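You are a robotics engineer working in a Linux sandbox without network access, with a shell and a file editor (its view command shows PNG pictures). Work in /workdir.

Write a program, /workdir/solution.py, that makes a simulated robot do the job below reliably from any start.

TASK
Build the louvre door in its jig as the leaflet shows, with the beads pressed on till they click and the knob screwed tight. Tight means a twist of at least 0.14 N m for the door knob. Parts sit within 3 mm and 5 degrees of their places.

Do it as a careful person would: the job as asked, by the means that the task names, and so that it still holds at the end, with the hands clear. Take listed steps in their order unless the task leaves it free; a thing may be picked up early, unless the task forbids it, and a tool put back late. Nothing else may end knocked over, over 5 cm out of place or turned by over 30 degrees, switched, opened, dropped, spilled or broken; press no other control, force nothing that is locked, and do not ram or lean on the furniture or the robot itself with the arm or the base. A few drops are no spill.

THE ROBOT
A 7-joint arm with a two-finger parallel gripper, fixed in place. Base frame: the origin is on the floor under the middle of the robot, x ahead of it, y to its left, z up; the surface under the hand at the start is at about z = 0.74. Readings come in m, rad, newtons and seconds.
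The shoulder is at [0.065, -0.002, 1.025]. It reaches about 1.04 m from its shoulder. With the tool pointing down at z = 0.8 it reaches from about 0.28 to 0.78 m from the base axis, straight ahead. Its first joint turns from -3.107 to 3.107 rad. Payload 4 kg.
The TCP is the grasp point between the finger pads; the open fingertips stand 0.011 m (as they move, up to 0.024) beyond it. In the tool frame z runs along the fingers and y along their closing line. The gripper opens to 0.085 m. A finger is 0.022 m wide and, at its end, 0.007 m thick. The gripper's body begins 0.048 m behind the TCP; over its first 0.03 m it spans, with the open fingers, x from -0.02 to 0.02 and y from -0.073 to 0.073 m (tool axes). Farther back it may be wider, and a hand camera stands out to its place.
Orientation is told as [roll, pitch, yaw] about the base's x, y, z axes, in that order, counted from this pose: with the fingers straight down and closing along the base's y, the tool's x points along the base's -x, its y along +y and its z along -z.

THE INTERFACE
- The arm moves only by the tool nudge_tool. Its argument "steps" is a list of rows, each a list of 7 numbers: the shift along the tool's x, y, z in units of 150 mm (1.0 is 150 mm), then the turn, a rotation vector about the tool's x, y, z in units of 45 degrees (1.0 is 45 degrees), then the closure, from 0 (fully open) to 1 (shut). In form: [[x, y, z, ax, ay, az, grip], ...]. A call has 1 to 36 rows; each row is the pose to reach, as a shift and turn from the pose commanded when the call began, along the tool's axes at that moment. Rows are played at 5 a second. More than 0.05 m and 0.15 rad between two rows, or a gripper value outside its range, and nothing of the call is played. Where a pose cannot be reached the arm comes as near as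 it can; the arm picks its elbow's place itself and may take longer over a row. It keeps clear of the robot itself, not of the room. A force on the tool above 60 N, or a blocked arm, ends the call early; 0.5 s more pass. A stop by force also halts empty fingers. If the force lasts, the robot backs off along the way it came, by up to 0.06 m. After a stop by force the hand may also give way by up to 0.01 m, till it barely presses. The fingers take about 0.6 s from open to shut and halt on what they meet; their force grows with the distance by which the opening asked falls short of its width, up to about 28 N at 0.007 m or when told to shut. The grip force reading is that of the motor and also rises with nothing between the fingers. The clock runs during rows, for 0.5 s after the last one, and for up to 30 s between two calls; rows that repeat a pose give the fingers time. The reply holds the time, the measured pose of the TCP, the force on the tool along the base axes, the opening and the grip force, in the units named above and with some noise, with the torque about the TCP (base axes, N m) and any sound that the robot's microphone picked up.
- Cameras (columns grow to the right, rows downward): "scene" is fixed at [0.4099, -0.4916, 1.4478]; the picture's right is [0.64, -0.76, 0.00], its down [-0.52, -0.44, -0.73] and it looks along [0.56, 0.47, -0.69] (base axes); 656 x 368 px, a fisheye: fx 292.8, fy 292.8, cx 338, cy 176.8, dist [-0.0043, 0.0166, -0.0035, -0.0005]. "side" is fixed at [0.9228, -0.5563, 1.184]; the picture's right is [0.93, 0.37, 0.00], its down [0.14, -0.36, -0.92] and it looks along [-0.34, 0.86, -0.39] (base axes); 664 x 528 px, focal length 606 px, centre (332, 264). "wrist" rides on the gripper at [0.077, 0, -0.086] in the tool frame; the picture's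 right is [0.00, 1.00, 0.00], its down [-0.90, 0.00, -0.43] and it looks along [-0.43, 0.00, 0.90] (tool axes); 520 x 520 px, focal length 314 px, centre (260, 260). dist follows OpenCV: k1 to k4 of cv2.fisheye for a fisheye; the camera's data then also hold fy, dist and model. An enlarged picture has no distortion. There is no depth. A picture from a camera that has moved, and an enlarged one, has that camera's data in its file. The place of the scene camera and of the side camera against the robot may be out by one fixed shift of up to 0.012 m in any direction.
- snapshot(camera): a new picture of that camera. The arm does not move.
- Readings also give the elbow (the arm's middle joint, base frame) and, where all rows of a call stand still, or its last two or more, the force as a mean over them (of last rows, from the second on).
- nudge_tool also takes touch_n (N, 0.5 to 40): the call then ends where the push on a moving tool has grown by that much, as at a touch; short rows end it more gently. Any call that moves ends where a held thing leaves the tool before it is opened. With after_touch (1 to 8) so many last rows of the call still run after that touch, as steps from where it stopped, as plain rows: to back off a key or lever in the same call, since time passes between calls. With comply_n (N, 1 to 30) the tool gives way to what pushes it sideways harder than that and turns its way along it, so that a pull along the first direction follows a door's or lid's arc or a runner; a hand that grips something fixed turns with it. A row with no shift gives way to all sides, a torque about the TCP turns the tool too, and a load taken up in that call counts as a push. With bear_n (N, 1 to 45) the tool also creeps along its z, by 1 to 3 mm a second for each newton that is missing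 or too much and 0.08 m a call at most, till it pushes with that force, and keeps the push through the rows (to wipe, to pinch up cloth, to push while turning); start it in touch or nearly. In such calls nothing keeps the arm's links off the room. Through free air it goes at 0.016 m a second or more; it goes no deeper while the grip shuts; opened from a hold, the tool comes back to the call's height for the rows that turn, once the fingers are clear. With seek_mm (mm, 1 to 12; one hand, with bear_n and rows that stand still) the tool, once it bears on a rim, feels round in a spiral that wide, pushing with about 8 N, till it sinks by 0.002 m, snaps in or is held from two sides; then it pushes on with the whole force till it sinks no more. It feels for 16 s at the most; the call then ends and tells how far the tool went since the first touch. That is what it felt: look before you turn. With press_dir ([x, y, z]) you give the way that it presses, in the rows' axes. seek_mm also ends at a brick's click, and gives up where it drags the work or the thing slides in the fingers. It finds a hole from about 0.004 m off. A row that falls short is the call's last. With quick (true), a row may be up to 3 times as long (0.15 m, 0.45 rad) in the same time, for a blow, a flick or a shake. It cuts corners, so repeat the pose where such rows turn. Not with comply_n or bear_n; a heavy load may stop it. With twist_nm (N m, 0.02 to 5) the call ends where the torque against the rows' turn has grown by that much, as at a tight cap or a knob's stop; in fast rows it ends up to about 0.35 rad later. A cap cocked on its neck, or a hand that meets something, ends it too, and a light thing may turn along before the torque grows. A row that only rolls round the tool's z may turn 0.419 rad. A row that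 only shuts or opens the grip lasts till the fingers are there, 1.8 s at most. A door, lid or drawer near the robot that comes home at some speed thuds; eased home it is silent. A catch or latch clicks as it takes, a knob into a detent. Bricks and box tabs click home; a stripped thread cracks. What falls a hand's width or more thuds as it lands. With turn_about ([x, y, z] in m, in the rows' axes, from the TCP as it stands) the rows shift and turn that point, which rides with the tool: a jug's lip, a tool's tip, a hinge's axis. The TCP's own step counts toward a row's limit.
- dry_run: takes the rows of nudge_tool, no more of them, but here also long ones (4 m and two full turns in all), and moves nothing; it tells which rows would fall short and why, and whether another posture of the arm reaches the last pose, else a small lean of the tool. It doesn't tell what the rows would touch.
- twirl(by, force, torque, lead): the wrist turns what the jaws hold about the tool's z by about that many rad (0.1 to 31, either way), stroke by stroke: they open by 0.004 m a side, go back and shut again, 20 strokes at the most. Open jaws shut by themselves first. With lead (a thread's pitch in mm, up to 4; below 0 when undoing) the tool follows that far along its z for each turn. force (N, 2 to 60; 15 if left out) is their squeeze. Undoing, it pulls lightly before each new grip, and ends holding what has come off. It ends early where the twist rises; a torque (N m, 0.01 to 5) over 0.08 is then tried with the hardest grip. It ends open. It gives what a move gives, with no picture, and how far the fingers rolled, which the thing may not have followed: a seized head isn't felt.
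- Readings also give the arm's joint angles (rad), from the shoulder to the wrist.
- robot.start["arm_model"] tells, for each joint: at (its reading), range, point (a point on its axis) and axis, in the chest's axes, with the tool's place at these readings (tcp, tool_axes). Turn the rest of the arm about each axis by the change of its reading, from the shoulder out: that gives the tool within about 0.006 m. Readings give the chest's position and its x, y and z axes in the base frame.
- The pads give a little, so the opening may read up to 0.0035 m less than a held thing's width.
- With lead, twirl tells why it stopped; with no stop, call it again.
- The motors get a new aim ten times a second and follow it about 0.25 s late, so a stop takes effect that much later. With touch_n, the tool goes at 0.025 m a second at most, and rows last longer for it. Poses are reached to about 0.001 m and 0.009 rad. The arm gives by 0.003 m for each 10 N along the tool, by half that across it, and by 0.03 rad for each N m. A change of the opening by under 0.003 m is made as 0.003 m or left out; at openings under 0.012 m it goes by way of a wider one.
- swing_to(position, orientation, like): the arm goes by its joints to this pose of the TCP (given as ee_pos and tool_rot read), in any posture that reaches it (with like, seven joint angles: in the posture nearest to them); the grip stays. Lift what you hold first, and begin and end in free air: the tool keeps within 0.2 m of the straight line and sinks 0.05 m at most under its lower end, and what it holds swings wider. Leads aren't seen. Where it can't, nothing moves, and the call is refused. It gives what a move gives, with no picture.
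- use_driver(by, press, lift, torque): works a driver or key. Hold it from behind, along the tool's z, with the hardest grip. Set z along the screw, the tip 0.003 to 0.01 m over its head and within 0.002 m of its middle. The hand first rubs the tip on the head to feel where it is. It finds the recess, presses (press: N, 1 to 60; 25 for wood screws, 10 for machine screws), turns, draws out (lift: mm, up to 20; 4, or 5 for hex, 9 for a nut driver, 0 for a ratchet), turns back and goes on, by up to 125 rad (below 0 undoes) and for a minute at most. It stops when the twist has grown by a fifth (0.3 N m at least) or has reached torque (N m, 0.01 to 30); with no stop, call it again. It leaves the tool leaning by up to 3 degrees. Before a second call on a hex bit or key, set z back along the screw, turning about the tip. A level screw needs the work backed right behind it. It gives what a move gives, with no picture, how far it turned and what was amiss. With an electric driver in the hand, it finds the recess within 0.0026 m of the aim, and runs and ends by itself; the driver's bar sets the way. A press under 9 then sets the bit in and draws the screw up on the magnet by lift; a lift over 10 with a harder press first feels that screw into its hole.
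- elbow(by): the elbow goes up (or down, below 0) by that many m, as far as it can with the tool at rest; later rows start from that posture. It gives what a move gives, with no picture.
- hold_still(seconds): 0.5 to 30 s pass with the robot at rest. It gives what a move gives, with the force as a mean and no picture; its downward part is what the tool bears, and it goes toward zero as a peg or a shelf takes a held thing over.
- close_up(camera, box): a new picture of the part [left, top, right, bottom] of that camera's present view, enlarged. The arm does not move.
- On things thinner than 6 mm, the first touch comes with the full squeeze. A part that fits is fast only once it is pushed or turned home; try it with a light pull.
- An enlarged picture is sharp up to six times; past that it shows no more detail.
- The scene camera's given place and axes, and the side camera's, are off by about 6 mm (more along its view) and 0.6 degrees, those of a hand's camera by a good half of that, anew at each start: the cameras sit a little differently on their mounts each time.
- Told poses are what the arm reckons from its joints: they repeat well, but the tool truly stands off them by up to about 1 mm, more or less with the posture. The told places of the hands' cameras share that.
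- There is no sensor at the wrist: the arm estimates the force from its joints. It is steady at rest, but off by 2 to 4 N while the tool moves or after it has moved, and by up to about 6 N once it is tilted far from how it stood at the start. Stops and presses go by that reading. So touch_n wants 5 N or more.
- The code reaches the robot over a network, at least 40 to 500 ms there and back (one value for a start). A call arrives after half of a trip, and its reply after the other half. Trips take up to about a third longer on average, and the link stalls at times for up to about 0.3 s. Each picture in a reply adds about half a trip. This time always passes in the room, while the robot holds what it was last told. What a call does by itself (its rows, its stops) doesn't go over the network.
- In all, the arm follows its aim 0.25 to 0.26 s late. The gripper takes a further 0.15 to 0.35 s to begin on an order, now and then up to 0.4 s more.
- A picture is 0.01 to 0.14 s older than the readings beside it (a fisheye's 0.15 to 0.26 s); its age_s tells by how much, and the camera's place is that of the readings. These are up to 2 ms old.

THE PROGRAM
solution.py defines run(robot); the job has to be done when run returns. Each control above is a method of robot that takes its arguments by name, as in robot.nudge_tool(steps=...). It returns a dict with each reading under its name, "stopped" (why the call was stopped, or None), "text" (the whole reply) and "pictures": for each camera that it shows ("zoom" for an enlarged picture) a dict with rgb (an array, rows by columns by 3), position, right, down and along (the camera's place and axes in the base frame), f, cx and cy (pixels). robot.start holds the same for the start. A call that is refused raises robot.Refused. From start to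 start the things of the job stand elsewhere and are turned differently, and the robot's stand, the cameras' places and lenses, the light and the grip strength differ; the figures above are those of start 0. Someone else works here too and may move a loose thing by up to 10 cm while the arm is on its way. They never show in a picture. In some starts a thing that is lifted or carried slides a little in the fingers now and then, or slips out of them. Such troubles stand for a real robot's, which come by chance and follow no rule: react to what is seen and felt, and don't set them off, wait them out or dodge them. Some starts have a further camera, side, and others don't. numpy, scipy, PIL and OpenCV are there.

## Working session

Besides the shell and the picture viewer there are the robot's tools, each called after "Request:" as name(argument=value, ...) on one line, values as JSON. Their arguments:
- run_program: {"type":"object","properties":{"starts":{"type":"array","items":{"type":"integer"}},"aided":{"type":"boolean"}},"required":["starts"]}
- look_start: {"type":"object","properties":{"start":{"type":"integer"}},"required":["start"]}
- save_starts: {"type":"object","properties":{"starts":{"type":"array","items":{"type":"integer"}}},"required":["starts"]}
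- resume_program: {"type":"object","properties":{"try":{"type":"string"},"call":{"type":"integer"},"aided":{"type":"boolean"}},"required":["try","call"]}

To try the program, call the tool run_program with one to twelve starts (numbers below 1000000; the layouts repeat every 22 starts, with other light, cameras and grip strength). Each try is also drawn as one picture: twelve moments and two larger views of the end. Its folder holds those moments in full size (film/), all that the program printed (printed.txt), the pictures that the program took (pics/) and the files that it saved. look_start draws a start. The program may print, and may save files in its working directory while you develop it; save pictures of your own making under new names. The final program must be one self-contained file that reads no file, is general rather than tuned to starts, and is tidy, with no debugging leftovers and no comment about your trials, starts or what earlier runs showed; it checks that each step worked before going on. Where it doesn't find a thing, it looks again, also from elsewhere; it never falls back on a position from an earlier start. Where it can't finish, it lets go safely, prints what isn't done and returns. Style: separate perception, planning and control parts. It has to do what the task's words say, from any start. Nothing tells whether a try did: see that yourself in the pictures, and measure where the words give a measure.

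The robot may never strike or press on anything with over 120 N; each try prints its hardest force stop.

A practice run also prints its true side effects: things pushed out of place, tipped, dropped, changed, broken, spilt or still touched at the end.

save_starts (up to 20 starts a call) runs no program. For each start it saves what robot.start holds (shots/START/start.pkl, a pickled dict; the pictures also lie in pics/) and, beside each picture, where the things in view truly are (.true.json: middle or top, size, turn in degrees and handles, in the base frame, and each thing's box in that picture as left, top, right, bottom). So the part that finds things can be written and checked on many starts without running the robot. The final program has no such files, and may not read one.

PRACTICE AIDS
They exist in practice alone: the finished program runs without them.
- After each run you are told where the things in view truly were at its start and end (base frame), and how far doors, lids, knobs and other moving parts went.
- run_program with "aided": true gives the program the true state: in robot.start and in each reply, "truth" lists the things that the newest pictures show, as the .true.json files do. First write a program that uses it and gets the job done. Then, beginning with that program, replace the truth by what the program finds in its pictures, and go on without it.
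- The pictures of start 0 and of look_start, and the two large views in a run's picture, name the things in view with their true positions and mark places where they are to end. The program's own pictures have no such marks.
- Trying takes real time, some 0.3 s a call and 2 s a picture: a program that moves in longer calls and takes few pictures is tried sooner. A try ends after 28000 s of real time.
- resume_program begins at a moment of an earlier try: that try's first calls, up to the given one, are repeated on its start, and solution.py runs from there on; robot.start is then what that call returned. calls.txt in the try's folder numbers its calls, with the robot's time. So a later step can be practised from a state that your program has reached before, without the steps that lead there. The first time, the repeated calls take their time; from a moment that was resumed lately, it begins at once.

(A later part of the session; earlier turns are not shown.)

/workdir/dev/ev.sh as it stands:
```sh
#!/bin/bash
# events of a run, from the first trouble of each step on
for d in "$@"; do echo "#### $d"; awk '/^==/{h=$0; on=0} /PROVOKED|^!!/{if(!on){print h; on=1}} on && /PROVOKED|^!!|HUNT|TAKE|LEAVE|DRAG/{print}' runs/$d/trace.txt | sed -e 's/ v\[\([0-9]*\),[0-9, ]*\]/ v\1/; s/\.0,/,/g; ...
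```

Request:
run_program(starts=[216,220,210,160,152,164,168,143,148,133,158,200], aided=true)

```text
start 216: the program ran to its end; ended at 1727 s after 687 calls; force stops 0; side effects: none; picture: runs/049_start216/film.png
truly, at the start (base frame, m): knob stile middle [0.332, 0.48, 0.761], turned 44.0 degrees; plain stile middle [0.281, 0.523, 0.755], turned 45.0 degrees; door rail middle [0.967, 0.168, 0.755], turned 39.0 degrees; door rail middle [0.192, 0.568, 0.755], turned -64.0 degrees; walnut peg middle [0.289, 0.682, 0.767], turned -135.0 degrees; walnut peg middle [0.315, 0.657, 0.767], turned -135.0 degrees; walnut peg middle [0.315, 0.708, 0.767], turned -135.0 degrees; walnut peg middle [0.34, 0.682, 0.767], turned -135.0 degrees; louvre slat middle [0.623, 0.07, 0.77], turned -45.0 degrees; louvre slat middle [0.641, 0.052, 0.77], turned -45.0 degrees; louvre slat middle [0.66, 0.033, 0.77], turned -45.0 degrees; louvre slat middle [0.678, 0.015, 0.77], turned -45.0 degrees; louvre slat middle [0.697, -0.003, 0.77], turned -45.0 degrees; louvre slat middle [0.715, -0.022, 0.77], turned -45.0 degrees; louvre slat middle [0.733, -0.04, 0.77], turned -45.0 degrees; louvre slat middle [0.752, -0.059, 0.77], turned -45.0 degrees
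truly, at the end (base frame, m): knob stile middle [0.457, 0.245, 0.773], turned -45.0 degrees; plain stile middle [0.582, 0.37, 0.767], turned -45.0 degrees; door rail middle [0.624, 0.204, 0.767], turned 135.0 degrees; door rail middle [0.416, 0.412, 0.767], turned -45.0 degrees; walnut peg middle [0.478, 0.474, 0.773], turned -180.0 degrees; walnut peg middle [0.353, 0.35, 0.773], turned -180.0 degrees; walnut peg middle [0.686, 0.266, 0.773], turned -180.0 degrees; walnut peg middle [0.562, 0.142, 0.773], turned 30.0 degrees; louvre slat middle [0.445, 0.384, 0.768], turned -45.0 degrees; louvre slat middle [0.463, 0.365, 0.768], turned -45.0 degrees; louvre slat middle [0.481, 0.347, 0.768], turned -45.0 degrees; louvre slat middle [0.5, 0.328, 0.768], turned -45.0 degrees; louvre slat middle [0.518, 0.31, 0.768], turned -45.0 degrees; louvre slat middle [0.537, 0.292, 0.768], turned -45.0 degrees; louvre slat middle [0.554, 0.273, 0.768], turned -45.0 degrees; louvre slat middle [0.573, 0.254, 0.768], turned -45.0 degrees
The door is built.

start 220: the program ran to its end; ended at 1425 s after 522 calls; force stops 0; side effects: none; picture: runs/049_start220/film.png
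truly, at the start (base frame, m): knob stile middle [0.353, 0.497, 0.761], turned 46.0 degrees; plain stile middle [0.311, 0.555, 0.755], turned 42.0 degrees; door rail middle [0.985, 0.163, 0.755], turned 101.0 degrees; door rail middle [0.16, 0.702, 0.755], turned -37.0 degrees; walnut peg middle [0.289, 0.682, 0.767], turned -135.0 degrees; walnut peg middle [0.315, 0.657, 0.767], turned -135.0 degrees; walnut peg middle [0.315, 0.708, 0.767], turned -135.0 degrees; walnut peg middle [0.34, 0.682, 0.767], turned -135.0 degrees; louvre slat middle [0.623, 0.07, 0.77], turned -45.0 degrees; louvre slat middle [0.641, 0.052, 0.77], turned -45.0 degrees; louvre slat middle [0.66, 0.033, 0.77], turned -45.0 degrees; louvre slat middle [0.678, 0.015, 0.77], turned -45.0 degrees; louvre slat middle [0.697, -0.004, 0.77], turned -45.0 degrees; louvre slat middle [0.715, -0.022, 0.77], turned -45.0 degrees; louvre slat middle [0.733, -0.04, 0.77], turned -45.0 degrees; louvre slat middle [0.752, -0.059, 0.77], turned -45.0 degrees
truly, at the end (base frame, m): knob stile middle [0.457, 0.245, 0.773], turned -45.0 degrees; plain stile middle [0.582, 0.37, 0.767], turned -45.0 degrees; door rail middle [0.624, 0.204, 0.767], turned 135.0 degrees; door rail middle [0.415, 0.412, 0.767], turned -45.0 degrees; walnut peg middle [0.478, 0.474, 0.773], turned 180.0 degrees; walnut peg middle [0.353, 0.349, 0.773], turned 180.0 degrees; walnut peg middle [0.686, 0.266, 0.773], turned 180.0 degrees; walnut peg middle [0.561, 0.141, 0.773], turned 135.0 degrees; louvre slat middle [0.445, 0.383, 0.768], turned -45.0 degrees; louvre slat middle [0.463, 0.365, 0.768], turned -45.0 degrees; louvre slat middle [0.482, 0.347, 0.768], turned -45.0 degrees; louvre slat middle [0.5, 0.328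, 0.768], turned -45.0 degrees; louvre slat middle [0.518, 0.309, 0.768], turned -45.0 degrees; louvre slat middle [0.536, 0.291, 0.768], turned -45.0 degrees; louvre slat middle [0.555, 0.273, 0.768], turned -45.0 degrees; louvre slat middle [0.573, 0.255, 0.768], turned -45.0 degrees
The door is built.

start 210: the program ran to its end; ended at 1883 s after 673 calls; force stops 0; side effects: none; picture: runs/049_start210/film.png
truly, at the start (base frame, m): knob stile middle [0.393, 0.525, 0.761], turned 46.0 degrees; plain stile middle [0.309, 0.534, 0.755], turned 46.0 degrees; door rail middle [1.016, 0.275, 0.755], turned 73.0 degrees; door rail middle [0.158, 0.61, 0.755], turned 54.0 degrees; walnut peg middle [0.289, 0.682, 0.767], turned -135.0 degrees; walnut peg middle [0.315, 0.657, 0.767], turned -135.0 degrees; walnut peg middle [0.315, 0.708, 0.767], turned -135.0 degrees; walnut peg middle [0.34, 0.682, 0.767], turned -135.0 degrees; louvre slat middle [0.623, 0.07, 0.77], turned -45.0 degrees; louvre slat middle [0.641, 0.052, 0.77], turned -45.0 degrees; louvre slat middle [0.66, 0.033, 0.77], turned -45.0 degrees; louvre slat middle [0.678, 0.015, 0.77], turned -45.0 degrees; louvre slat middle [0.697, -0.003, 0.77], turned -45.0 degrees; louvre slat middle [0.715, -0.022, 0.77], turned -45.0 degrees; louvre slat middle [0.733, -0.04, 0.77], turned -45.0 degrees; louvre slat middle [0.752, -0.059, 0.77], turned -45.0 degrees
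truly, at the end (base frame, m): knob stile middle [0.457, 0.245, 0.773], turned -45.0 degrees; plain stile middle [0.582, 0.37, 0.767], turned -45.0 degrees; door rail middle [0.624, 0.204, 0.767], turned 135.0 degrees; door rail middle [0.415, 0.412, 0.767], turned -45.0 degrees; walnut peg middle [0.478, 0.474, 0.773], turned -180.0 degrees; walnut peg middle [0.353, 0.35, 0.773], turned -180.0 degrees; walnut peg middle [0.686, 0.266, 0.773], turned -180.0 degrees; walnut peg middle [0.561, 0.142, 0.773], turned 126.0 degrees; louvre slat middle [0.444, 0.383, 0.768], turned -45.0 degrees; louvre slat middle [0.463, 0.365, 0.768], turned -45.0 degrees; louvre slat middle [0.481, 0.346, 0.768], turned -45.0 degrees; louvre slat middle [0.499, 0.328, 0.768], turned -45.0 degrees; louvre slat middle [0.518, 0.309, 0.768], turned -45.0 degrees; louvre slat middle [0.536, 0.291, 0.768], turned -45.0 degrees; louvre slat middle [0.555, 0.273, 0.768], turned -45.0 degrees; louvre slat middle [0.573, 0.254, 0.768], turned -45.0 degrees
The door is built.

start 160: the program ran to its end; ended at 1579 s after 619 calls; force stops 0; side effects: none; picture: runs/049_start160/film.png
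truly, at the start (base frame, m): knob stile middle [0.3, 0.449, 0.761], turned 47.0 degrees; plain stile middle [0.252, 0.5, 0.755], turned 45.0 degrees; door rail middle [0.925, 0.099, 0.755], turned -151.0 degrees; door rail middle [0.113, 0.542, 0.755], turned 156.0 degrees; walnut peg middle [0.254, 0.647, 0.767], turned -135.0 degrees; walnut peg middle [0.279, 0.622, 0.767], turned -135.0 degrees; walnut peg middle [0.279, 0.673, 0.767], turned -135.0 degrees; walnut peg middle [0.305, 0.647, 0.767], turned -135.0 degrees; louvre slat middle [0.588, 0.035, 0.77], turned -45.0 degrees; louvre slat middle [0.606, 0.016, 0.77], turned -45.0 degrees; louvre slat middle [0.624, -0.002, 0.77], turned -45.0 degrees; louvre slat middle [0.643, -0.02, 0.77], turned -45.0 degrees; louvre slat middle [0.661, -0.039, 0.77], turned -45.0 degrees; louvre slat middle [0.68, -0.057, 0.77], turned -45.0 degrees; louvre slat middle [0.698, -0.076, 0.77], turned -45.0 degrees; louvre slat middle [0.716, -0.094, 0.77], turned -45.0 degrees
truly, at the end (base frame, m): knob stile middle [0.422, 0.21, 0.773], turned -45.0 degrees; plain stile middle [0.547, 0.335, 0.767], turned -45.0 degrees; door rail middle [0.589, 0.168, 0.767], turned 135.0 degrees; door rail middle [0.38, 0.377, 0.767], turned 135.0 degrees; walnut peg middle [0.443, 0.439, 0.773], turned -179.0 degrees; walnut peg middle [0.318, 0.314, 0.773], turned 180.0 degrees; walnut peg middle [0.651, 0.231, 0.773], turned 135.0 degrees; walnut peg middle [0.526, 0.106, 0.773], turned 12.0 degrees; louvre slat middle [0.409, 0.348, 0.768], turned -45.0 degrees; louvre slat middle [0.427, 0.33, 0.768], turned -45.0 degrees; louvre slat middle [0.446, 0.311, 0.768], turned -45.0 degrees; louvre slat middle [0.464, 0.293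, 0.768], turned -45.0 degrees; louvre slat middle [0.482, 0.274, 0.768], turned -45.0 degrees; louvre slat middle [0.501, 0.256, 0.768], turned -45.0 degrees; louvre slat middle [0.519, 0.237, 0.768], turned -45.0 degrees; louvre slat middle [0.537, 0.219, 0.768], turned -45.0 degrees
The door is built.

start 152: the program ran to its end; ended at 1187 s after 479 calls; force stops 0; side effects: none; picture: runs/049_start152/film.png
truly, at the start (base frame, m): knob stile middle [0.491, 0.047, 0.761], turned 3.0 degrees; plain stile middle [0.478, 0.127, 0.755], turned 0.0 degrees; door rail middle [0.708, -0.521, 0.755], turned -49.0 degrees; door rail middle [0.504, 0.3, 0.755], turned 99.0 degrees; walnut peg middle [0.587, 0.228, 0.767], turned 180.0 degrees; walnut peg middle [0.587, 0.192, 0.767], turned 180.0 degrees; walnut peg middle [0.623, 0.228, 0.767], turned 180.0 degrees; walnut peg middle [0.623, 0.192, 0.767], turned 180.0 degrees; louvre slat middle [0.39, -0.441, 0.77], turned -90.0 degrees; louvre slat middle [0.39, -0.467, 0.77], turned -90.0 degrees; louvre slat middle [0.39, -0.493, 0.77], turned -90.0 degrees; louvre slat middle [0.39, -0.519, 0.77], turned -90.0 degrees; louvre slat middle [0.39, -0.545, 0.77], turned -90.0 degrees; louvre slat middle [0.39, -0.571, 0.77], turned -90.0 degrees; louvre slat middle [0.39, -0.597, 0.77], turned -90.0 degrees; louvre slat middle [0.39, -0.623, 0.77], turned -90.0 degrees
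truly, at the end (base frame, m): knob stile middle [0.397, -0.2, 0.773], turned -90.0 degrees; plain stile middle [0.573, -0.2, 0.767], turned -90.0 degrees; door rail middle [0.485, -0.347, 0.767], turned -90.0 degrees; door rail middle [0.485, -0.053, 0.767], turned 90.0 degrees; walnut peg middle [0.573, -0.053, 0.773], turned 135.0 degrees; walnut peg middle [0.397, -0.053, 0.773], turned -179.0 degrees; walnut peg middle [0.573, -0.347, 0.773], turned 135.0 degrees; walnut peg middle [0.397, -0.347, 0.773], turned 135.0 degrees; louvre slat middle [0.485, -0.093, 0.768], turned -90.0 degrees; louvre slat middle [0.485, -0.119, 0.768], turned -90.0 degrees; louvre slat middle [0.485, -0.145, 0.768], turned -90.0 degrees; louvre slat middle [0.485, -0.171, 0.768], turned -90.0 degrees; louvre slat middle [0.485, -0.197, 0.768], turned -90.0 degrees; louvre slat middle [0.484, -0.223, 0.768], turned -90.0 degrees; louvre slat middle [0.485, -0.249, 0.768], turned -90.0 degrees; louvre slat middle [0.485, -0.275, 0.768], turned -90.0 degrees
The door is built.

start 164: the program ran to its end; ended at 1517 s after 544 calls; force stops 0; side effects: none; picture: runs/049_start164/film.png
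truly, at the start (base frame, m): knob stile middle [0.223, 0.508, 0.761], turned 40.0 degrees; plain stile middle [0.182, 0.571, 0.755], turned 45.0 degrees; door rail middle [0.823, 0.227, 0.755], turned 51.0 degrees; door rail middle [0.06, 0.656, 0.755], turned -95.0 degrees; walnut peg middle [0.183, 0.718, 0.767], turned -135.0 degrees; walnut peg middle [0.208, 0.692, 0.767], turned -135.0 degrees; walnut peg middle [0.208, 0.743, 0.767], turned -135.0 degrees; walnut peg middle [0.234, 0.718, 0.767], turned -135.0 degrees; louvre slat middle [0.517, 0.105, 0.77], turned -45.0 degrees; louvre slat middle [0.535, 0.087, 0.77], turned -45.0 degrees; louvre slat middle [0.554, 0.069, 0.77], turned -45.0 degrees; louvre slat middle [0.572, 0.05, 0.77], turned -45.0 degrees; louvre slat middle [0.59, 0.032, 0.77], turned -45.0 degrees; louvre slat middle [0.609, 0.014, 0.77], turned -45.0 degrees; louvre slat middle [0.627, -0.005, 0.77], turned -45.0 degrees; louvre slat middle [0.646, -0.023, 0.77], turned -45.0 degrees
truly, at the end (base frame, m): knob stile middle [0.351, 0.281, 0.773], turned -45.0 degrees; plain stile middle [0.476, 0.406, 0.767], turned -45.0 degrees; door rail middle [0.309, 0.447, 0.767], turned 135.0 degrees; door rail middle [0.517, 0.239, 0.767], turned 135.0 degrees; walnut peg middle [0.455, 0.177, 0.773], turned 180.0 degrees; walnut peg middle [0.247, 0.385, 0.773], turned -180.0 degrees; walnut peg middle [0.58, 0.301, 0.773], turned -180.0 degrees; walnut peg middle [0.372, 0.509, 0.773], turned -180.0 degrees; louvre slat middle [0.338, 0.419, 0.768], turned -45.0 degrees; louvre slat middle [0.357, 0.4, 0.768], turned -45.0 degrees; louvre slat middle [0.375, 0.382, 0.768], turned -45.0 degrees; louvre slat middle [0.394, 0.364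, 0.768], turned -45.0 degrees; louvre slat middle [0.412, 0.345, 0.768], turned -45.0 degrees; louvre slat middle [0.43, 0.326, 0.768], turned -45.0 degrees; louvre slat middle [0.449, 0.308, 0.768], turned -45.0 degrees; louvre slat middle [0.467, 0.29, 0.768], turned -45.0 degrees
The door is built.

start 168: the program ran to its end; ended at 2165 s after 761 calls; force stops 0; side effects: none; picture: runs/049_start168/film.png
truly, at the start (base frame, m): knob stile middle [0.481, 0.207, 0.761], turned 0.0 degrees; plain stile middle [0.483, 0.275, 0.755], turned -2.0 degrees; door rail middle [0.787, -0.309, 0.755], turned -10.0 degrees; door rail middle [0.77, 0.447, 0.755], turned -79.0 degrees; walnut peg middle [0.587, 0.378, 0.767], turned 180.0 degrees; walnut peg middle [0.587, 0.342, 0.767], turned 180.0 degrees; walnut peg middle [0.623, 0.378, 0.767], turned 180.0 degrees; walnut peg middle [0.623, 0.342, 0.767], turned 180.0 degrees; louvre slat middle [0.39, -0.291, 0.77], turned -90.0 degrees; louvre slat middle [0.39, -0.317, 0.77], turned -90.0 degrees; louvre slat middle [0.39, -0.343, 0.77], turned -90.0 degrees; louvre slat middle [0.39, -0.369, 0.77], turned -90.0 degrees; louvre slat middle [0.39, -0.395, 0.77], turned -90.0 degrees; louvre slat middle [0.39, -0.421, 0.77], turned -90.0 degrees; louvre slat middle [0.39, -0.447, 0.77], turned -90.0 degrees; louvre slat middle [0.39, -0.473, 0.77], turned -90.0 degrees
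truly, at the end (base frame, m): knob stile middle [0.397, -0.05, 0.773], turned -90.0 degrees; plain stile middle [0.573, -0.05, 0.767], turned -90.0 degrees; door rail middle [0.485, 0.097, 0.767], turned -90.0 degrees; door rail middle [0.485, -0.197, 0.767], turned -90.0 degrees; walnut peg middle [0.397, -0.197, 0.773], turned 91.0 degrees; walnut peg middle [0.397, 0.097, 0.773], turned 135.0 degrees; walnut peg middle [0.573, -0.197, 0.773], turned 135.0 degrees; walnut peg middle [0.573, 0.097, 0.773], turned 135.0 degrees; louvre slat middle [0.485, 0.057, 0.768], turned -90.0 degrees; louvre slat middle [0.486, 0.031, 0.768], turned -90.0 degrees; louvre slat middle [0.485, -0.151, 0.768], turned 90.0 degrees; louvre slat middle [0.485, 0.005, 0.768], turned -90.0 degrees; louvre slat middle [0.485, -0.021, 0.768], turned -90.0 degrees; louvre slat middle [0.485, -0.047, 0.768], turned -90.0 degrees; louvre slat middle [0.485, -0.073, 0.768], turned -90.0 degrees; louvre slat middle [0.485, -0.099, 0.768], turned -90.0 degrees
The door is built.

start 143: the program ran to its end; ended at 1633 s after 602 calls; force stops 0; side effects: none; picture: runs/049_start143/film.png
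truly, at the start (base frame, m): knob stile middle [0.328, 0.39, 0.761], turned 50.0 degrees; plain stile middle [0.306, 0.494, 0.755], turned 40.0 degrees; door rail middle [0.962, 0.032, 0.755], turned -135.0 degrees; door rail middle [0.143, 0.498, 0.755], turned -62.0 degrees; walnut peg middle [0.289, 0.612, 0.767], turned -135.0 degrees; walnut peg middle [0.315, 0.586, 0.767], turned -135.0 degrees; walnut peg middle [0.315, 0.637, 0.767], turned -135.0 degrees; walnut peg middle [0.34, 0.612, 0.767], turned -135.0 degrees; louvre slat middle [0.623, -0.001, 0.77], turned -45.0 degrees; louvre slat middle [0.641, -0.019, 0.77], turned -45.0 degrees; louvre slat middle [0.66, -0.037, 0.77], turned -45.0 degrees; louvre slat middle [0.678, -0.056, 0.77], turned -45.0 degrees; louvre slat middle [0.697, -0.074, 0.77], turned -45.0 degrees; louvre slat middle [0.715, -0.092, 0.77], turned -45.0 degrees; louvre slat middle [0.733, -0.111, 0.77], turned -45.0 degrees; louvre slat middle [0.752, -0.129, 0.77], turned -45.0 degrees
truly, at the end (base frame, m): knob stile middle [0.457, 0.175, 0.773], turned -45.0 degrees; plain stile middle [0.582, 0.3, 0.767], turned -45.0 degrees; door rail middle [0.624, 0.133, 0.767], turned -45.0 degrees; door rail middle [0.416, 0.341, 0.767], turned -45.0 degrees; walnut peg middle [0.478, 0.404, 0.773], turned 180.0 degrees; walnut peg middle [0.354, 0.279, 0.773], turned -134.0 degrees; walnut peg middle [0.686, 0.195, 0.773], turned 135.0 degrees; walnut peg middle [0.561, 0.071, 0.773], turned -180.0 degrees; louvre slat middle [0.444, 0.313, 0.768], turned -45.0 degrees; louvre slat middle [0.463, 0.294, 0.768], turned -45.0 degrees; louvre slat middle [0.481, 0.275, 0.768], turned -45.0 degrees; louvre slat middle [0.499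, 0.257, 0.768], turned -45.0 degrees; louvre slat middle [0.518, 0.239, 0.768], turned -45.0 degrees; louvre slat middle [0.536, 0.221, 0.768], turned -45.0 degrees; louvre slat middle [0.555, 0.203, 0.768], turned -45.0 degrees; louvre slat middle [0.573, 0.183, 0.768], turned -45.0 degrees
The door is built.

start 148: the program ran to its end; ended at 1444 s after 555 calls; force stops 0; side effects: none; picture: runs/049_start148/film.png
truly, at the start (base frame, m): knob stile middle [0.345, 0.391, 0.761], turned 45.0 degrees; plain stile middle [0.304, 0.475, 0.755], turned 46.0 degrees; door rail middle [0.989, 0.198, 0.755], turned 145.0 degrees; door rail middle [0.105, 0.522, 0.755], turned 82.0 degrees; walnut peg middle [0.289, 0.612, 0.767], turned -135.0 degrees; walnut peg middle [0.315, 0.586, 0.767], turned -135.0 degrees; walnut peg middle [0.315, 0.637, 0.767], turned -135.0 degrees; walnut peg middle [0.34, 0.612, 0.767], turned -135.0 degrees; louvre slat middle [0.623, -0.001, 0.77], turned -45.0 degrees; louvre slat middle [0.641, -0.019, 0.77], turned -45.0 degrees; louvre slat middle [0.66, -0.037, 0.77], turned -45.0 degrees; louvre slat middle [0.678, -0.056, 0.77], turned -45.0 degrees; louvre slat middle [0.697, -0.074, 0.77], turned -45.0 degrees; louvre slat middle [0.715, -0.092, 0.77], turned -45.0 degrees; louvre slat middle [0.733, -0.111, 0.77], turned -45.0 degrees; louvre slat middle [0.752, -0.129, 0.77], turned -45.0 degrees
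truly, at the end (base frame, m): knob stile middle [0.457, 0.175, 0.773], turned -45.0 degrees; plain stile middle [0.582, 0.3, 0.767], turned -45.0 degrees; door rail middle [0.623, 0.133, 0.767], turned 135.0 degrees; door rail middle [0.415, 0.341, 0.767], turned -45.0 degrees; walnut peg middle [0.478, 0.403, 0.773], turned -178.0 degrees; walnut peg middle [0.353, 0.279, 0.773], turned -136.0 degrees; walnut peg middle [0.686, 0.195, 0.773], turned 123.0 degrees; walnut peg middle [0.561, 0.071, 0.773], turned 180.0 degrees; louvre slat middle [0.444, 0.313, 0.768], turned -45.0 degrees; louvre slat middle [0.463, 0.295, 0.768], turned -45.0 degrees; louvre slat middle [0.481, 0.276, 0.768], turned -45.0 degrees; louvre slat middle [0.499, 0.257, 0.768], turned -45.0 degrees; louvre slat middle [0.518, 0.239, 0.768], turned -45.0 degrees; louvre slat middle [0.536, 0.221, 0.768], turned -45.0 degrees; louvre slat middle [0.554, 0.202, 0.768], turned -45.0 degrees; louvre slat middle [0.573, 0.184, 0.768], turned -45.0 degrees
The door is built.

start 133: the program ran to its end; ended at 1894 s after 695 calls; force stops 0; side effects: none; picture: runs/049_start133/film.png
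truly, at the start (base frame, m): knob stile middle [0.487, 0.099, 0.761], turned -4.0 degrees; plain stile middle [0.508, 0.179, 0.755], turned -2.0 degrees; door rail middle [0.664, -0.518, 0.755], turned -173.0 degrees; door rail middle [0.521, 0.35, 0.755], turned -84.0 degrees; walnut peg middle [0.587, 0.278, 0.767], turned 180.0 degrees; walnut peg middle [0.587, 0.242, 0.767], turned 180.0 degrees; walnut peg middle [0.623, 0.278, 0.767], turned 180.0 degrees; walnut peg middle [0.623, 0.242, 0.767], turned 180.0 degrees; louvre slat middle [0.39, -0.391, 0.77], turned -90.0 degrees; louvre slat middle [0.39, -0.417, 0.77], turned -90.0 degrees; louvre slat middle [0.39, -0.443, 0.77], turned -90.0 degrees; louvre slat middle [0.39, -0.469, 0.77], turned -90.0 degrees; louvre slat middle [0.39, -0.495, 0.77], turned -90.0 degrees; louvre slat middle [0.39, -0.521, 0.77], turned -90.0 degrees; louvre slat middle [0.39, -0.547, 0.77], turned -90.0 degrees; louvre slat middle [0.39, -0.573, 0.77], turned -90.0 degrees
truly, at the end (base frame, m): knob stile middle [0.397, -0.15, 0.773], turned -90.0 degrees; plain stile middle [0.573, -0.15, 0.767], turned -90.0 degrees; door rail middle [0.485, -0.298, 0.767], turned -90.0 degrees; door rail middle [0.485, -0.003, 0.767], turned -90.0 degrees; walnut peg middle [0.397, -0.297, 0.773], turned 90.0 degrees; walnut peg middle [0.397, -0.003, 0.773], turned 163.0 degrees; walnut peg middle [0.573, -0.297, 0.773], turned 90.0 degrees; walnut peg middle [0.573, -0.003, 0.773], turned 136.0 degrees; louvre slat middle [0.486, -0.043, 0.768], turned -90.0 degrees; louvre slat middle [0.486, -0.069, 0.768], turned -90.0 degrees; louvre slat middle [0.485, -0.095, 0.768], turned -90.0 degrees; louvre slat middle [0.486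, -0.121, 0.768], turned -90.0 degrees; louvre slat middle [0.486, -0.147, 0.768], turned -90.0 degrees; louvre slat middle [0.485, -0.173, 0.768], turned -90.0 degrees; louvre slat middle [0.485, -0.199, 0.768], turned -90.0 degrees; louvre slat middle [0.486, -0.225, 0.768], turned -90.0 degrees
The door is built.

start 158: the program ran to its end; ended at 1564 s after 545 calls; force stops 0; side effects: none; picture: runs/049_start158/film.png
truly, at the start (base frame, m): knob stile middle [0.749, 0.147, 0.761], turned -1.0 degrees; plain stile middle [0.653, 0.227, 0.755], turned -178.0 degrees; door rail middle [0.689, -0.459, 0.755], turned 38.0 degrees; door rail middle [0.403, 0.354, 0.755], turned -127.0 degrees; walnut peg middle [0.587, 0.328, 0.767], turned 180.0 degrees; walnut peg middle [0.587, 0.292, 0.767], turned 180.0 degrees; walnut peg middle [0.623, 0.328, 0.767], turned 180.0 degrees; walnut peg middle [0.623, 0.292, 0.767], turned 180.0 degrees; louvre slat middle [0.39, -0.341, 0.77], turned -90.0 degrees; louvre slat middle [0.39, -0.367, 0.77], turned -90.0 degrees; louvre slat middle [0.39, -0.393, 0.77], turned -90.0 degrees; louvre slat middle [0.39, -0.419, 0.77], turned -90.0 degrees; louvre slat middle [0.39, -0.445, 0.77], turned -90.0 degrees; louvre slat middle [0.39, -0.471, 0.77], turned -90.0 degrees; louvre slat middle [0.39, -0.497, 0.77], turned -90.0 degrees; louvre slat middle [0.39, -0.523, 0.77], turned -90.0 degrees
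truly, at the end (base frame, m): knob stile middle [0.397, -0.1, 0.773], turned -90.0 degrees; plain stile middle [0.573, -0.1, 0.767], turned -90.0 degrees; door rail middle [0.485, -0.247, 0.767], turned 90.0 degrees; door rail middle [0.486, 0.047, 0.767], turned -90.0 degrees; walnut peg middle [0.397, -0.247, 0.773], turned 90.0 degrees; walnut peg middle [0.397, 0.047, 0.773], turned 135.0 degrees; walnut peg middle [0.573, -0.247, 0.773], turned 90.0 degrees; walnut peg middle [0.573, 0.047, 0.773], turned 135.0 degrees; louvre slat middle [0.485, 0.006, 0.768], turned -90.0 degrees; louvre slat middle [0.486, -0.02, 0.768], turned -90.0 degrees; louvre slat middle [0.486, -0.046, 0.768], turned -90.0 degrees; louvre slat middle [0.485, -0.072, 0.768], turned -90.0 degrees; louvre slat middle [0.485, -0.098, 0.768], turned -90.0 degrees; louvre slat middle [0.485, -0.124, 0.768], turned -90.0 degrees; louvre slat middle [0.485, -0.15, 0.768], turned -90.0 degrees; louvre slat middle [0.485, -0.176, 0.768], turned -90.0 degrees
The door is built.

start 200: the program ran to its end; ended at 1732 s after 665 calls; force stops 0; side effects: none; picture: runs/049_start200/film.png
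truly, at the start (base frame, m): knob stile middle [0.306, 0.456, 0.761], turned 45.0 degrees; plain stile middle [0.252, 0.5, 0.755], turned 45.0 degrees; door rail middle [0.951, 0.197, 0.755], turned -106.0 degrees; door rail middle [0.136, 0.599, 0.755], turned 28.0 degrees; walnut peg middle [0.254, 0.647, 0.767], turned -135.0 degrees; walnut peg middle [0.279, 0.622, 0.767], turned -135.0 degrees; walnut peg middle [0.279, 0.673, 0.767], turned -135.0 degrees; walnut peg middle [0.305, 0.647, 0.767], turned -135.0 degrees; louvre slat middle [0.588, 0.035, 0.77], turned -45.0 degrees; louvre slat middle [0.606, 0.016, 0.77], turned -45.0 degrees; louvre slat middle [0.624, -0.002, 0.77], turned -45.0 degrees; louvre slat middle [0.643, -0.02, 0.77], turned -45.0 degrees; louvre slat middle [0.661, -0.039, 0.77], turned -45.0 degrees; louvre slat middle [0.68, -0.057, 0.77], turned -45.0 degrees; louvre slat middle [0.698, -0.076, 0.77], turned -45.0 degrees; louvre slat middle [0.716, -0.094, 0.77], turned -45.0 degrees
truly, at the end (base frame, m): knob stile middle [0.422, 0.21, 0.773], turned -45.0 degrees; plain stile middle [0.547, 0.335, 0.767], turned -45.0 degrees; door rail middle [0.588, 0.168, 0.767], turned -45.0 degrees; door rail middle [0.38, 0.376, 0.767], turned -45.0 degrees; walnut peg middle [0.442, 0.438, 0.773], turned 178.0 degrees; walnut peg middle [0.318, 0.314, 0.773], turned 180.0 degrees; walnut peg middle [0.651, 0.231, 0.773], turned 125.0 degrees; walnut peg middle [0.526, 0.106, 0.773], turned 136.0 degrees; louvre slat middle [0.409, 0.347, 0.768], turned -45.0 degrees; louvre slat middle [0.427, 0.329, 0.768], turned -45.0 degrees; louvre slat middle [0.446, 0.311, 0.768], turned -45.0 degrees; louvre slat middle [0.464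, 0.292, 0.768], turned -45.0 degrees; louvre slat middle [0.483, 0.274, 0.768], turned -45.0 degrees; louvre slat middle [0.501, 0.256, 0.768], turned -45.0 degrees; louvre slat middle [0.519, 0.237, 0.768], turned -45.0 degrees; louvre slat middle [0.537, 0.218, 0.768], turned -45.0 degrees
The door is built.
```

```bash
cd /workdir; for s in 216 220 210 160 152 164 168 143 148 133 158 200; do echo "#### $s"; grep -A40 '== forced drag' runs/049_start$s/trace.txt | grep -E 'DRAG|LEAVE (dragged|seen)|PROVOKED failed' | sed -E 's/ +/ /g' | cut -c1-120; dev/ev.sh 049_start$s | tail -n +2; done | cut -c1-125
```

```text
#### 216
== 6 peg 3
!! peg 3: the peg SLIP
 HUNT0 peg v48 m=1.46 sc=0.51 at=[73.4 -43.5 7.1] up=[1. -0. 0.] yaw=101
 TAKE peg at=[73.4 -43.5 7.1] up=[1. -0. 0.] yaw=101 (0, 0.7, 14, 180, 30, 0, 0) w=8.0
 LEAVE at=[-253.3 81.6 9.5] up=[0. 0. 1.] yaw=20
 HUNT1 peg v58 m=1.44 sc=0.51 at=[-253.2 81.2 9.7] up=[0. -0. 1.] yaw=20
 TAKE peg at=[-253.2 81.2 9.7] up=[0. -0. 1.] yaw=20 (0, 30, 14, 90, 0, 0, 0) w=8.0
== 17 far bead
!! far bead: the bead SLIP
 HUNT2 bead v109 m=1.51 sc=0.36 at=[195.1 115.4 25.8] up=[0.28 -0. -0.96] yaw=-168
 TAKE bead at=[195.1 115.4 25.8] up=[0.28 -0. -0.96] yaw=-168 (105, 1.5, 16, 0, 40, 0, 0) w=24.0
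 LEAVE at=[-473.1 -98. 107.4] up=[0.94 0. 0.34] yaw=1
 HUNT3 bead v118 m=1.26 sc=0.39 at=[-381.9 -94.8 0.9] up=[0. -0.44 0.9 ] yaw=1
 TAKE bead at=[-381.9 -94.8 0.9] up=[0. -0.44 0.9 ] yaw=1 (28, 1.5, 16, 180, 0, -8, 0) w=25.1
 LEAVE at=[346. 45.1 11.6] up=[0. -0.44 0.9 ] yaw=-177
 TAKE bead at=[347.3 44.5 4.3] up=[-0. 0. 1.] yaw=-177 (-28, 1.5, 16, 180, -10, 0, 0) w=24.0
== 18 near bead
!! near bead: the bead is no longer where it was
 TAKE bead at=[527.7 -42.6 -0.7] up=[-0. 0. 1.] yaw=73 (-50, 1.5, 16, 0, -10, 0, 0) w=24.0
 LEAVE at=[346. 45.1 11.6] up=[0. 0. 1.] yaw=3
 TAKE bead at=[345.8 45.2 4.3] up=[-0. 0. 1.] yaw=-177 (-28, 1.5, 16, 180, -10, 0, 0) w=24.0
== 19 knob
!! knob: the knob SLIP
 HUNT4 knob v150 m=1.56 sc=0.15 at=[-48.8 155.7 1.7] up=[0.91 -0. 0.41] yaw=-170
 TAKE knob at=[-48.8 155.7 1.7] up=[0.91 -0. 0.41] yaw=-170 (0, 7, 20, 0, -50, -24, 12) w=31.8
 LEAVE at=[-354.5 -16.4 4.5] up=[0. 0. 1.] yaw=20
 TAKE knob at=[-350.2 -20.3 4.5] up=[-0. -0. 1.] yaw=20 (0, 10, 20, 45, 0, 0, 0) w=31.8
== 21 clearing off
!! The door is built.
#### 220
== 2 left rail
!! left rail: the rail SLIP
 HUNT0 rail v31 m=1.65 sc=0.39 at=[-285.3 3.2 3.3] up=[-0. 0. 1.] yaw=-104
 TAKE rail at=[-285.3 3.2 3.3] up=[-0. 0. 1.] yaw=-104 (0, 14, 20, 180, 0, 0, 0) w=42.0
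== 19 knob
!! knob: the knob SLIP
 HUNT1 knob v106 m=1.41 sc=0.19 at=[-315.8 101.4 1.5] up=[0.94 0. 0.34] yaw=31
 TAKE knob at=[-315.8 101.4 1.5] up=[0.94 0. 0.34] yaw=31 (0, 3, 20, 180, 40, 0, 0) w=31.8
 LEAVE at=[-437.6 5.4 4.2] up=[0. 0. 1.] yaw=12
 TAKE knob at=[-438.7 5.3 4.2] up=[0. -0. 1.] yaw=12 (0, 10, 20, 90, 0, 0, 0) w=31.8
== 21 clearing off
!! The door is built.
#### 210
 DRAG rail [ 16. 982. 792. -0. -60. -0.] -> [ 15. 895. 796. -0. -35. -0.]
 LEAVE dragged [ 15. 910. 740. 174. 47. -118.]
 LEAVE seen [ 15. 900. 740. 180. 7. -151.]
== 17 far bead
 PROVOKED bead at [230. 70. 63.]
!! far bead: the bead SLIP
 HUNT0 bead v88 m=1.13 sc=0.30 at=[344.9 15.7 3.6] up=[0. 0. 1.] yaw=180
 HUNT1 bead v92 m=1.06 sc=0.20 at=[346.2 15.9 3.8] up=[0. 0. 1.] yaw=180
 TAKE bead at=[344.9 15.7 3.6] up=[0. 0. 1.] yaw=180 (28, 1.5, 16, 180, 0, 0, 0) w=24.0
== 18 near bead
 PROVOKED bead at [224. 42. 62.]
!! near bead: the bead SLIP
 HUNT2 bead v107 m=1.25 sc=0.29 at=[344.6 72.2 3.7] up=[0. 0. 1.] yaw=-179
 HUNT3 bead v111 m=1.16 sc=0.26 at=[345.9 72.6 3.7] up=[0. -0. 1.] yaw=-179
 TAKE bead at=[344.6 72.2 3.7] up=[0. 0. 1.] yaw=-179 (28, 1.5, 16, 180, -10, 0, 0) w=24.0
== 19 knob
 PROVOKED knob at [-168. 141. 43.]
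!! knob: the knob SLIP
 HUNT4 knob v126 m=1.61 sc=0.46 at=[45.4 165.3 3.7] up=[0. 0. -1.] yaw=-85
 TAKE knob at=[45.4 165.3 3.7] up=[0. 0. -1.] yaw=-85 (0, 7, 20, 0, -20, 0, 0) w=31.8
 LEAVE at=[-437. 4. 3.6] up=[0. 0. -1.] yaw=-85
 HUNT5 knob v136 m=1.61 sc=0.44 at=[-437.6 4. 3.7] up=[0. 0. -1.] yaw=-85
 TAKE knob at=[-437.6 4. 3.7] up=[0. 0. -1.] yaw=-85 (0, 3, 20, 0, 40, 0, 0) w=31.8
 LEAVE at=[-450.7 -4.2 3.6] up=[-1. 0. 0.] yaw=-149
 HUNT6 knob v146 m=1.46 sc=0.17 at=[-450.8 -5.2 3.8] up=[1. 0. 0.] yaw=-149
 TAKE knob at=[-450.8 -5.2 3.8] up=[1. 0. 0.] yaw=-149 (0, 3, 20, 180, 40, 0, 0) w=31.8
 LEAVE at=[-437. 4. 3.6] up=[0. 0. 1.] yaw=95
 TAKE knob at=[-437.4 4. 3.6] up=[-0. -0. 1.] yaw=95 (0, 10, 20, 90, 0, 0, 0) w=31.8
== 21 clearing off
!! The door is built.
#### 160
 DRAG rail [ 9. 856. 796. -0. -25. -0.] -> [ 11. 784. 796. -0. -15. -0.]
 LEAVE dragged [ 8. 798. 740. 126. -128. 159.]
 LEAVE seen [ 8. 798. 740. -84. 159. 119.]
== 6 peg 3
 PROVOKED peg at [-204. 132. 44.]
!! peg 3: the peg SLIP
 HUNT0 peg v51 m=1.43 sc=0.51 at=[-327.1 138. -8.3] up=[1. -0. 0.] yaw=173
 TAKE peg at=[-327.1 138. -8.3] up=[1. -0. 0.] yaw=173 (0, 0.7, 14, 0, -40, 0, 0) w=8.0
 LEAVE at=[-252.7 130.6 8.6] up=[0. 0. 1.] yaw=58
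 HUNT1 peg v61 m=1.48 sc=0.56 at=[-252.4 130.5 8.8] up=[0. 0. -1.] yaw=-122
 TAKE peg at=[-252.4 130.5 8.8] up=[0. 0. -1.] yaw=-122 (0, 30, 14, 45, 0, 0, 0) w=8.0
== 17 far bead
 PROVOKED bead at [86. 101. 62.]
!! far bead: the bead SLIP
 HUNT2 bead v108 m=1.38 sc=0.44 at=[227.7 69.7 29.1] up=[-0.12 -0.15 0.98] yaw=0
 TAKE bead at=[227.7 69.7 29.1] up=[-0.12 -0.15 0.98] yaw=0 (-28, 1.5, 16, 0, 0, 0, 0) w=24.0
== 18 near bead
 PROVOKED bead at [154. 16. 62.]
!! near bead: the bead SLIP
 HUNT3 bead v123 m=1.26 sc=0.43 at=[296.6 65.2 8.7] up=[-0.05 -0.04 1. ] yaw=2
 TAKE bead at=[296.6 65.2 8.7] up=[-0.05 -0.04 1. ] yaw=2 (-28, 1.5, 16, 0, 0, 0, 0) w=24.0
== 21 clearing off
!! The door is built.
#### 152
 DRAG rail [-39. 831. 796. -0. -20. -0.] -> [-36. 747. 795. -0. -5. 0.]
 LEAVE dragged [-36. 746. 740. 145. 106. -4.]
 LEAVE seen [-36. 740. 740. 104. 147. 32.]
== 1 second stile
!! second stile: the plain stile is no longer where it was
 TAKE plain stile at=[-271.8 -62.4 3.4] up=[-0. 0. 1.] yaw=91 (0, 14, 20, 0, 0, 0, 0) w=44.0
== 21 clearing off
!! The door is built.
#### 164
 DRAG rail [ 19. 777. 795. -0. -10. 0.] -> [ 24. 697. 795. -0. -5. 0.]
 LEAVE dragged [ 21. 711. 740. 97. 152. -5.]
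 LEAVE seen [ 21. 710. 740. 115. -138. 135.]
== 17 far bead
 PROVOKED bead at [195. 83. 62.]
!! far bead: the bead SLIP
 HUNT0 bead v86 m=1.33 sc=0.44 at=[325.2 29.2 4.2] up=[-0. 0. 1.] yaw=175
 TAKE bead at=[325.2 29.2 4.2] up=[-0. 0. 1.] yaw=175 (-28, 1.5, 9, 180, 0, 0, 0) w=24.0
== 18 near bead
 PROVOKED bead at [256. 57. 62.]
!! near bead: the bead SLIP
 HUNT1 bead v101 m=1.17 sc=0.34 at=[342.8 75.7 6.5] up=[0. -0.44 0.9 ] yaw=-0
 HUNT2 bead v105 m=1.09 sc=0.31 at=[343.5 75.7 6.3] up=[-0. 0.43 0.9 ] yaw=180
 HUNT3 bead v109 m=1.22 sc=0.30 at=[342.7 75.4 4.2] up=[0. 0. 1.] yaw=-0
 TAKE bead at=[342.7 75.4 4.2] up=[0. 0. 1.] yaw=-0 (28, 1.5, 16, 0, 0, 0, 0) w=24.0
== 21 clearing off
!! The door is built.
#### 168
 DRAG rail [ 33. 802. 796. -0. -15. -0.] -> [ 37. 717. 795. -0. -5. 0.]
 LEAVE dragged [ 35. 752. 740. -78. -162. 153.]
 LEAVE seen [ 35. 747. 740. -35. -177. -177.]
== 10 slat 3
 PROVOKED slat at [147. -0. 47.]
!! slat 3: the slat SLIP
 HUNT0 slat v66 m=0.96 sc=0.21 at=[209.9 -2.1 -9.3] up=[-0.01 1. -0.09] yaw=-90
 HUNT1 slat v70 m=1.10 sc=0.23 at=[300. -124.9 -7.6] up=[0.02 1. 0. ] yaw=180
!! slat 3: no way to take the slat
 TAKE slat at=[318. -97. 18.3] up=[0. 0. 1.] yaw=90 (0, 21, 7, 0, 0, 0, 0) w=6.0
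== 16 slat 9
!! slat 9: no way to take the slat
 HUNT5 slat v112 m=1.00 sc=0.24 at=[210.1 -2.1 -9.8] up=[-0.01 1. -0.09] yaw=-90
 HUNT6 slat v116 m=0.54 sc=0.12 at=[313.3 -126.5 -12.4] up=[-0.01 0.8 -0.6 ] yaw=-180
 HUNT7 slat v120 m=1.00 sc=0.32 at=[210.3 -1.9 -9.5] up=[0. 1. -0.01] yaw=-90
 HUNT8 slat v124 m=0.93 sc=0.28 at=[184.3 -12. 2.3] up=[-0.01 -0.79 0.62] yaw=90
 DRAG slat [-33. 480. 769. -0. 0. -58.] -> [-44. 369. 769. -0. 0. -46.]
 HUNT9 slat v132 m=1.16 sc=0.34 at=[210.6 -124.7 -9.2] up=[0.01 1. -0.01] yaw=-91
 HUNT10 slat v136 m=0.86 sc=0.07 at=[162.4 2.8 -1.8] up=[-0. 0.39 0.92] yaw=90
 HUNT11 slat v140 m=1.01 sc=0.26 at=[161.2 -14. -0.2] up=[-0.01 0.52 0.86] yaw=90
 HUNT12 slat v144 m=0.41 sc=0.24 at=[259.9 -129.2 -10.4] up=[-0. 0.37 0.93] yaw=-0
 TAKE slat at=[210.6 -124.7 -9.2] up=[0.01 1. -0.01] yaw=-91 (58, 1.8, 14, 180, 0, 0, 0) w=30.0
 LEAVE at=[-467.3 -23.9 -8.7] up=[0. 1. -0.] yaw=-44
 HUNT13 slat v153 m=1.22 sc=0.40 at=[-466.3 -24.2 -8.5] up=[-0. -1. 0.] yaw=-44
 HUNT14 slat v157 m=1.20 sc=0.35 at=[-466.6 -23.8 -8.4] up=[0.01 -1. 0.06] yaw=-44
 TAKE slat at=[-466.3 -24.2 -8.5] up=[-0. -1. 0.] yaw=-44 (0, 1.8, 14, 180, 0, 0, 0) w=30.0
== 18 near bead
 PROVOKED bead at [62. -42. 61.]
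!! near bead: the bead SLIP
 HUNT15 bead v177 m=1.36 sc=0.44 at=[217.7 37.4 23.1] up=[-0.22 -0.01 0.98] yaw=-1
 TAKE bead at=[217.7 37.4 23.1] up=[-0.22 -0.01 0.98] yaw=-1 (28, 1.5, 16, 0, 0, 0, 0) w=24.0
== 21 clearing off
!! The door is built.
#### 143
 DRAG rail [ 4. 871. 796. -0. -30. -0.] -> [ 4. 798. 796. -0. -15. -0.]
 LEAVE dragged [ 2. 832. 740. 75. -163. 97.]
 LEAVE seen [ 2. 825. 740. -109. 143. 120.]
== 17 far bead
 PROVOKED bead at [0. 103. 62.]
!! far bead: the bead SLIP
 HUNT0 bead v86 m=1.38 sc=0.39 at=[93.5 159.3 -1.9] up=[0. 0.58 0.81] yaw=-179
 TAKE bead at=[93.5 159.3 -1.9] up=[0. 0.58 0.81] yaw=-179 (-28, 3, 5, 180, -20, 8, 0) w=24.2
 LEAVE at=[345.1 20.8 10.5] up=[0. 0.58 0.81] yaw=-180
 TAKE bead at=[345.3 19.7 3.8] up=[0. 0. 1.] yaw=-180 (28, 1.5, 16, 180, 0, 0, 0) w=24.0
== 19 knob
 PROVOKED knob at [-10. 97. 77.]
!! knob: the knob SLIP
 HUNT1 knob v115 m=1.50 sc=0.12 at=[48. 46.7 33.5] up=[0.98 0. -0.2 ] yaw=180
 DRAG knob [24. 578. 825. -0. 0. -69.] -> [23. 562. 825. -0. 0. -68.]
 HUNT2 knob v123 m=1.42 sc=0.14 at=[48.8 40.1 33.4] up=[0.99 -0. -0.11] yaw=180
 TAKE knob at=[48.8 40.1 33.4] up=[0.99 -0. -0.11] yaw=180 (0, 7, 20, 180, 30, 16, 0) w=31.8
 LEAVE at=[-303. 130.3 3.9] up=[0. 0. 1.] yaw=69
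 TAKE knob at=[-303.1 130.9 3.9] up=[-0. -0. 1.] yaw=70 (0, 10, 20, 45, 0, 0, 0) w=31.8
== 21 clearing off
!! The door is built.
#### 148
 DRAG rail [ 9. 900. 796. -0. -35. -0.] -> [ 12. 815. 796. -0. -20. -0.]
 LEAVE dragged [ 15. 866. 740. 169. -61. -81.]
 LEAVE seen [ 15. 857. 740. 180. -10. -48.]
== 17 far bead
 PROVOKED bead at [49. 103. 62.]
!! far bead: the bead SLIP
 HUNT0 bead v88 m=1.47 sc=0.53 at=[185. 92.5 31.1] up=[-0.29 0.4 0.87] yaw=28
 TAKE bead at=[185. 92.5 31.1] up=[-0.29 0.4 0.87] yaw=28 (28, 1.5, 16, 0, -10, 16, 0) w=25.1
 LEAVE at=[344.9 19.9 11.9] up=[0. 0.42 0.91] yaw=0
 TAKE bead at=[346.4 19.1 4.6] up=[-0. 0. 1.] yaw=-180 (28, 1.5, 16, 180, 0, 0, 0) w=24.0
== 18 near bead
 PROVOKED bead at [124. -3. 62.]
!! near bead: the bead SLIP
 HUNT1 bead v107 m=1.36 sc=0.45 at=[267.4 51. 17.2] up=[-0.16 -0.15 0.98] yaw=-7
 TAKE bead at=[267.4 51. 17.2] up=[-0.16 -0.15 0.98] yaw=-7 (28, 1.5, 16, 0, -20, 0, 0) w=24.0
== 21 clearing off
!! The door is built.
#### 133
 DRAG rail [-38. 770. 795. -0. -10. -0.] -> [-33. 694. 795. -0. -5. 0.]
 LEAVE dragged [ -36. 715. 740. -178. -28. -114.]
 LEAVE seen [ -36. 713. 740. -170. 59. -175.]
== 1 second stile
!! second stile: the plain stile SLIP
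 HUNT0 plain stile v29 m=1.46 sc=0.31 at=[-322.7 23.8 3.2] up=[-0. 0. 1.] yaw=89
 TAKE plain stile at=[-322.7 23.8 3.2] up=[-0. 0. 1.] yaw=89 (0, 14, 20, 0, 0, 0, 0) w=44.0
!! second stile: the plain stile SLIP
 HUNT1 plain stile v38 m=1.63 sc=0.37 at=[-321.4 23.1 3.1] up=[-0. 0. 1.] yaw=90
 TAKE plain stile at=[-321.4 23.1 3.1] up=[-0. 0. 1.] yaw=90 (0, 14, 20, 0, 0, 0, 0) w=44.0
== 4 peg 1
 PROVOKED peg at [-147. -88. 44.]
!! peg 1: the peg SLIP
 HUNT2 peg v61 m=1.49 sc=0.56 at=[-147. -88.6 34.1] up=[1. -0. -0.] yaw=-57
 TAKE peg at=[-147. -88.6 34.1] up=[1. -0. -0.] yaw=-57 (0, 0.7, 14, 180, 40, 0, 0) w=8.0
 LEAVE at=[-507.2 104.2 9.1] up=[0. 0. 1.] yaw=134
 HUNT3 peg v71 m=1.36 sc=0.47 at=[-508.2 103.1 9.1] up=[0. 0. 1.] yaw=134
 TAKE peg at=[-508.2 103.1 9.1] up=[0. 0. 1.] yaw=134 (0, 30, 14, 180, 0, 0, 0) w=8.0
== 16 slat 9
!! slat 9: the slat SLIP
 HUNT4 slat v120 m=1.48 sc=0.46 at=[390.1 -75.2 15.3] up=[-0. 1. 0.] yaw=-89
 TAKE slat at=[390.1 -75.2 15.3] up=[-0. 1. 0.] yaw=-89 (0, 1.8, 14, 180, 0, 0, 0) w=30.0
== 17 far bead
 PROVOKED bead at [194. 83. 62.]
!! far bead: the bead SLIP
 HUNT5 bead v135 m=1.29 sc=0.48 at=[323.9 32.3 6. ] up=[0. 0.51 0.86] yaw=3
 TAKE bead at=[323.9 32.3 6. ] up=[0. 0.51 0.86] yaw=3 (28, 1.5, 16, 0, 0, 16, 0) w=24.7
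 LEAVE at=[343.7 21. 11.1] up=[0. 0.51 0.86] yaw=0
 TAKE bead at=[344.3 20.5 4.2] up=[0. -0. 1.] yaw=180 (-28, 1.5, 16, 180, 0, 0, 0) w=24.0
== 18 near bead
 PROVOKED bead at [154. 14. 62.]
!! near bead: the bead SLIP
 HUNT6 bead v154 m=1.33 sc=0.45 at=[304.6 67.1 8. ] up=[0.04 -0.02 1. ] yaw=180
 TAKE bead at=[304.6 67.1 8. ] up=[0.04 -0.02 1. ] yaw=180 (-28, 1.5, 16, 180, 0, 0, 0) w=24.0
== 21 clearing off
!! The door is built.
#### 158
 DRAG rail [ -35. 719. 794. 0. 0. -107.] -> [ -32. 624. 794. 0. 0. -110.]
 LEAVE dragged [-34. 683. 740. 7. 180. 14.]
 LEAVE seen [-34. 691. 740. 120. 134. -66.]
== 17 far bead
 PROVOKED bead at [19. 104. 62.]
!! far bead: the bead SLIP
 HUNT0 bead v88 m=1.42 sc=0.44 at=[176.5 163.3 -1.8] up=[-0. 0.59 0.8 ] yaw=170
 TAKE bead at=[176.5 163.3 -1.8] up=[-0. 0.59 0.8 ] yaw=170 (28, 3, 16, 0, 0, 8, 0) w=24.1
 LEAVE at=[344.9 21.9 11.1] up=[0. 0.59 0.8 ] yaw=1
 TAKE bead at=[345.3 25.1 4.5] up=[-0. 0. 1.] yaw=-179 (-100, 1.5, 16, 180, 0, 0, 0) w=24.0
== 18 near bead
 PROVOKED bead at [156. 11. 62.]
!! near bead: the bead SLIP
 HUNT1 bead v107 m=1.37 sc=0.47 at=[278.6 54.1 19.2] up=[-0.13 0.02 0.99] yaw=8
 TAKE bead at=[278.6 54.1 19.2] up=[-0.13 0.02 0.99] yaw=8 (28, 1.5, 16, 0, 0, 0, 0) w=24.0
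== 21 clearing off
!! The door is built.
#### 200
 DRAG rail [ 15. 857. 796. -0. -25. -0.] -> [ 18. 776. 795. -0. -10. 0.]
 LEAVE dragged [ 14. 866. 740. -130. -124. -62.]
 LEAVE seen [ 13. 893. 740. -139. -115. -73.]
== 17 far bead
 PROVOKED bead at [0. 102. 62.]
!! far bead: the bead SLIP
 HUNT0 bead v88 m=1.49 sc=0.36 at=[98. 130.7 17.9] up=[0. 0.4 -0.92] yaw=177
 TAKE bead at=[98. 130.7 17.9] up=[0. 0.4 -0.92] yaw=177 (-105, 1.5, 16, 180, 40, 0, -12) w=24.0
 LEAVE at=[-291. 2.4 107.5] up=[-0.94 -0. 0.34] yaw=31
 HUNT1 bead v97 m=1.23 sc=0.37 at=[-372.6 -47.4 0.2] up=[0. 0.39 0.92] yaw=-149
 HUNT2 bead v101 m=1.26 sc=0.36 at=[-372.4 -47.4 0.8] up=[0. 0.39 0.92] yaw=-149
 TAKE bead at=[-372.4 -47.4 0.8] up=[0. 0.39 0.92] yaw=-149 (28, 1.5, 16, 0, 0, 8, 0) w=25.2
!! far bead: the fingers have missed the bead
 HUNT3 bead v110 m=1.29 sc=0.40 at=[-325. -93.4 -2.8] up=[0. -0.59 0.8 ] yaw=30
 TAKE bead at=[-325. -93.4 -2.8] up=[0. -0.59 0.8 ] yaw=30 (28, 3, 16, 180, 0, 0, 0) w=24.1
 LEAVE at=[346.2 72.2 11.2] up=[0. -0.59 0.8 ] yaw=177
 TAKE bead at=[346.5 73.3 4.6] up=[-0. 0. 1.] yaw=177 (28, 1.5, 16, 180, 0, 0, 0) w=24.0
== 18 near bead
 PROVOKED bead at [171. -3. 62.]
!! near bead: the bead SLIP
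 HUNT4 bead v129 m=1.18 sc=0.35 at=[316.1 23. 7.5] up=[0.03 -0.06 1. ] yaw=5
 HUNT5 bead v133 m=1.19 sc=0.41 at=[316.6 23.1 7.1] up=[-0.03 0.02 1. ] yaw=-175
 HUNT6 bead v137 m=1.23 sc=0.36 at=[316.1 22.8 7.6] up=[0.03 -0.04 1. ] yaw=5
 TAKE bead at=[316.1 22.8 7.6] up=[0.03 -0.04 1. ] yaw=5 (28, 1.5, 16, 0, 0, 0, 0) w=24.0
== 21 clearing off
!! The door is built.
```

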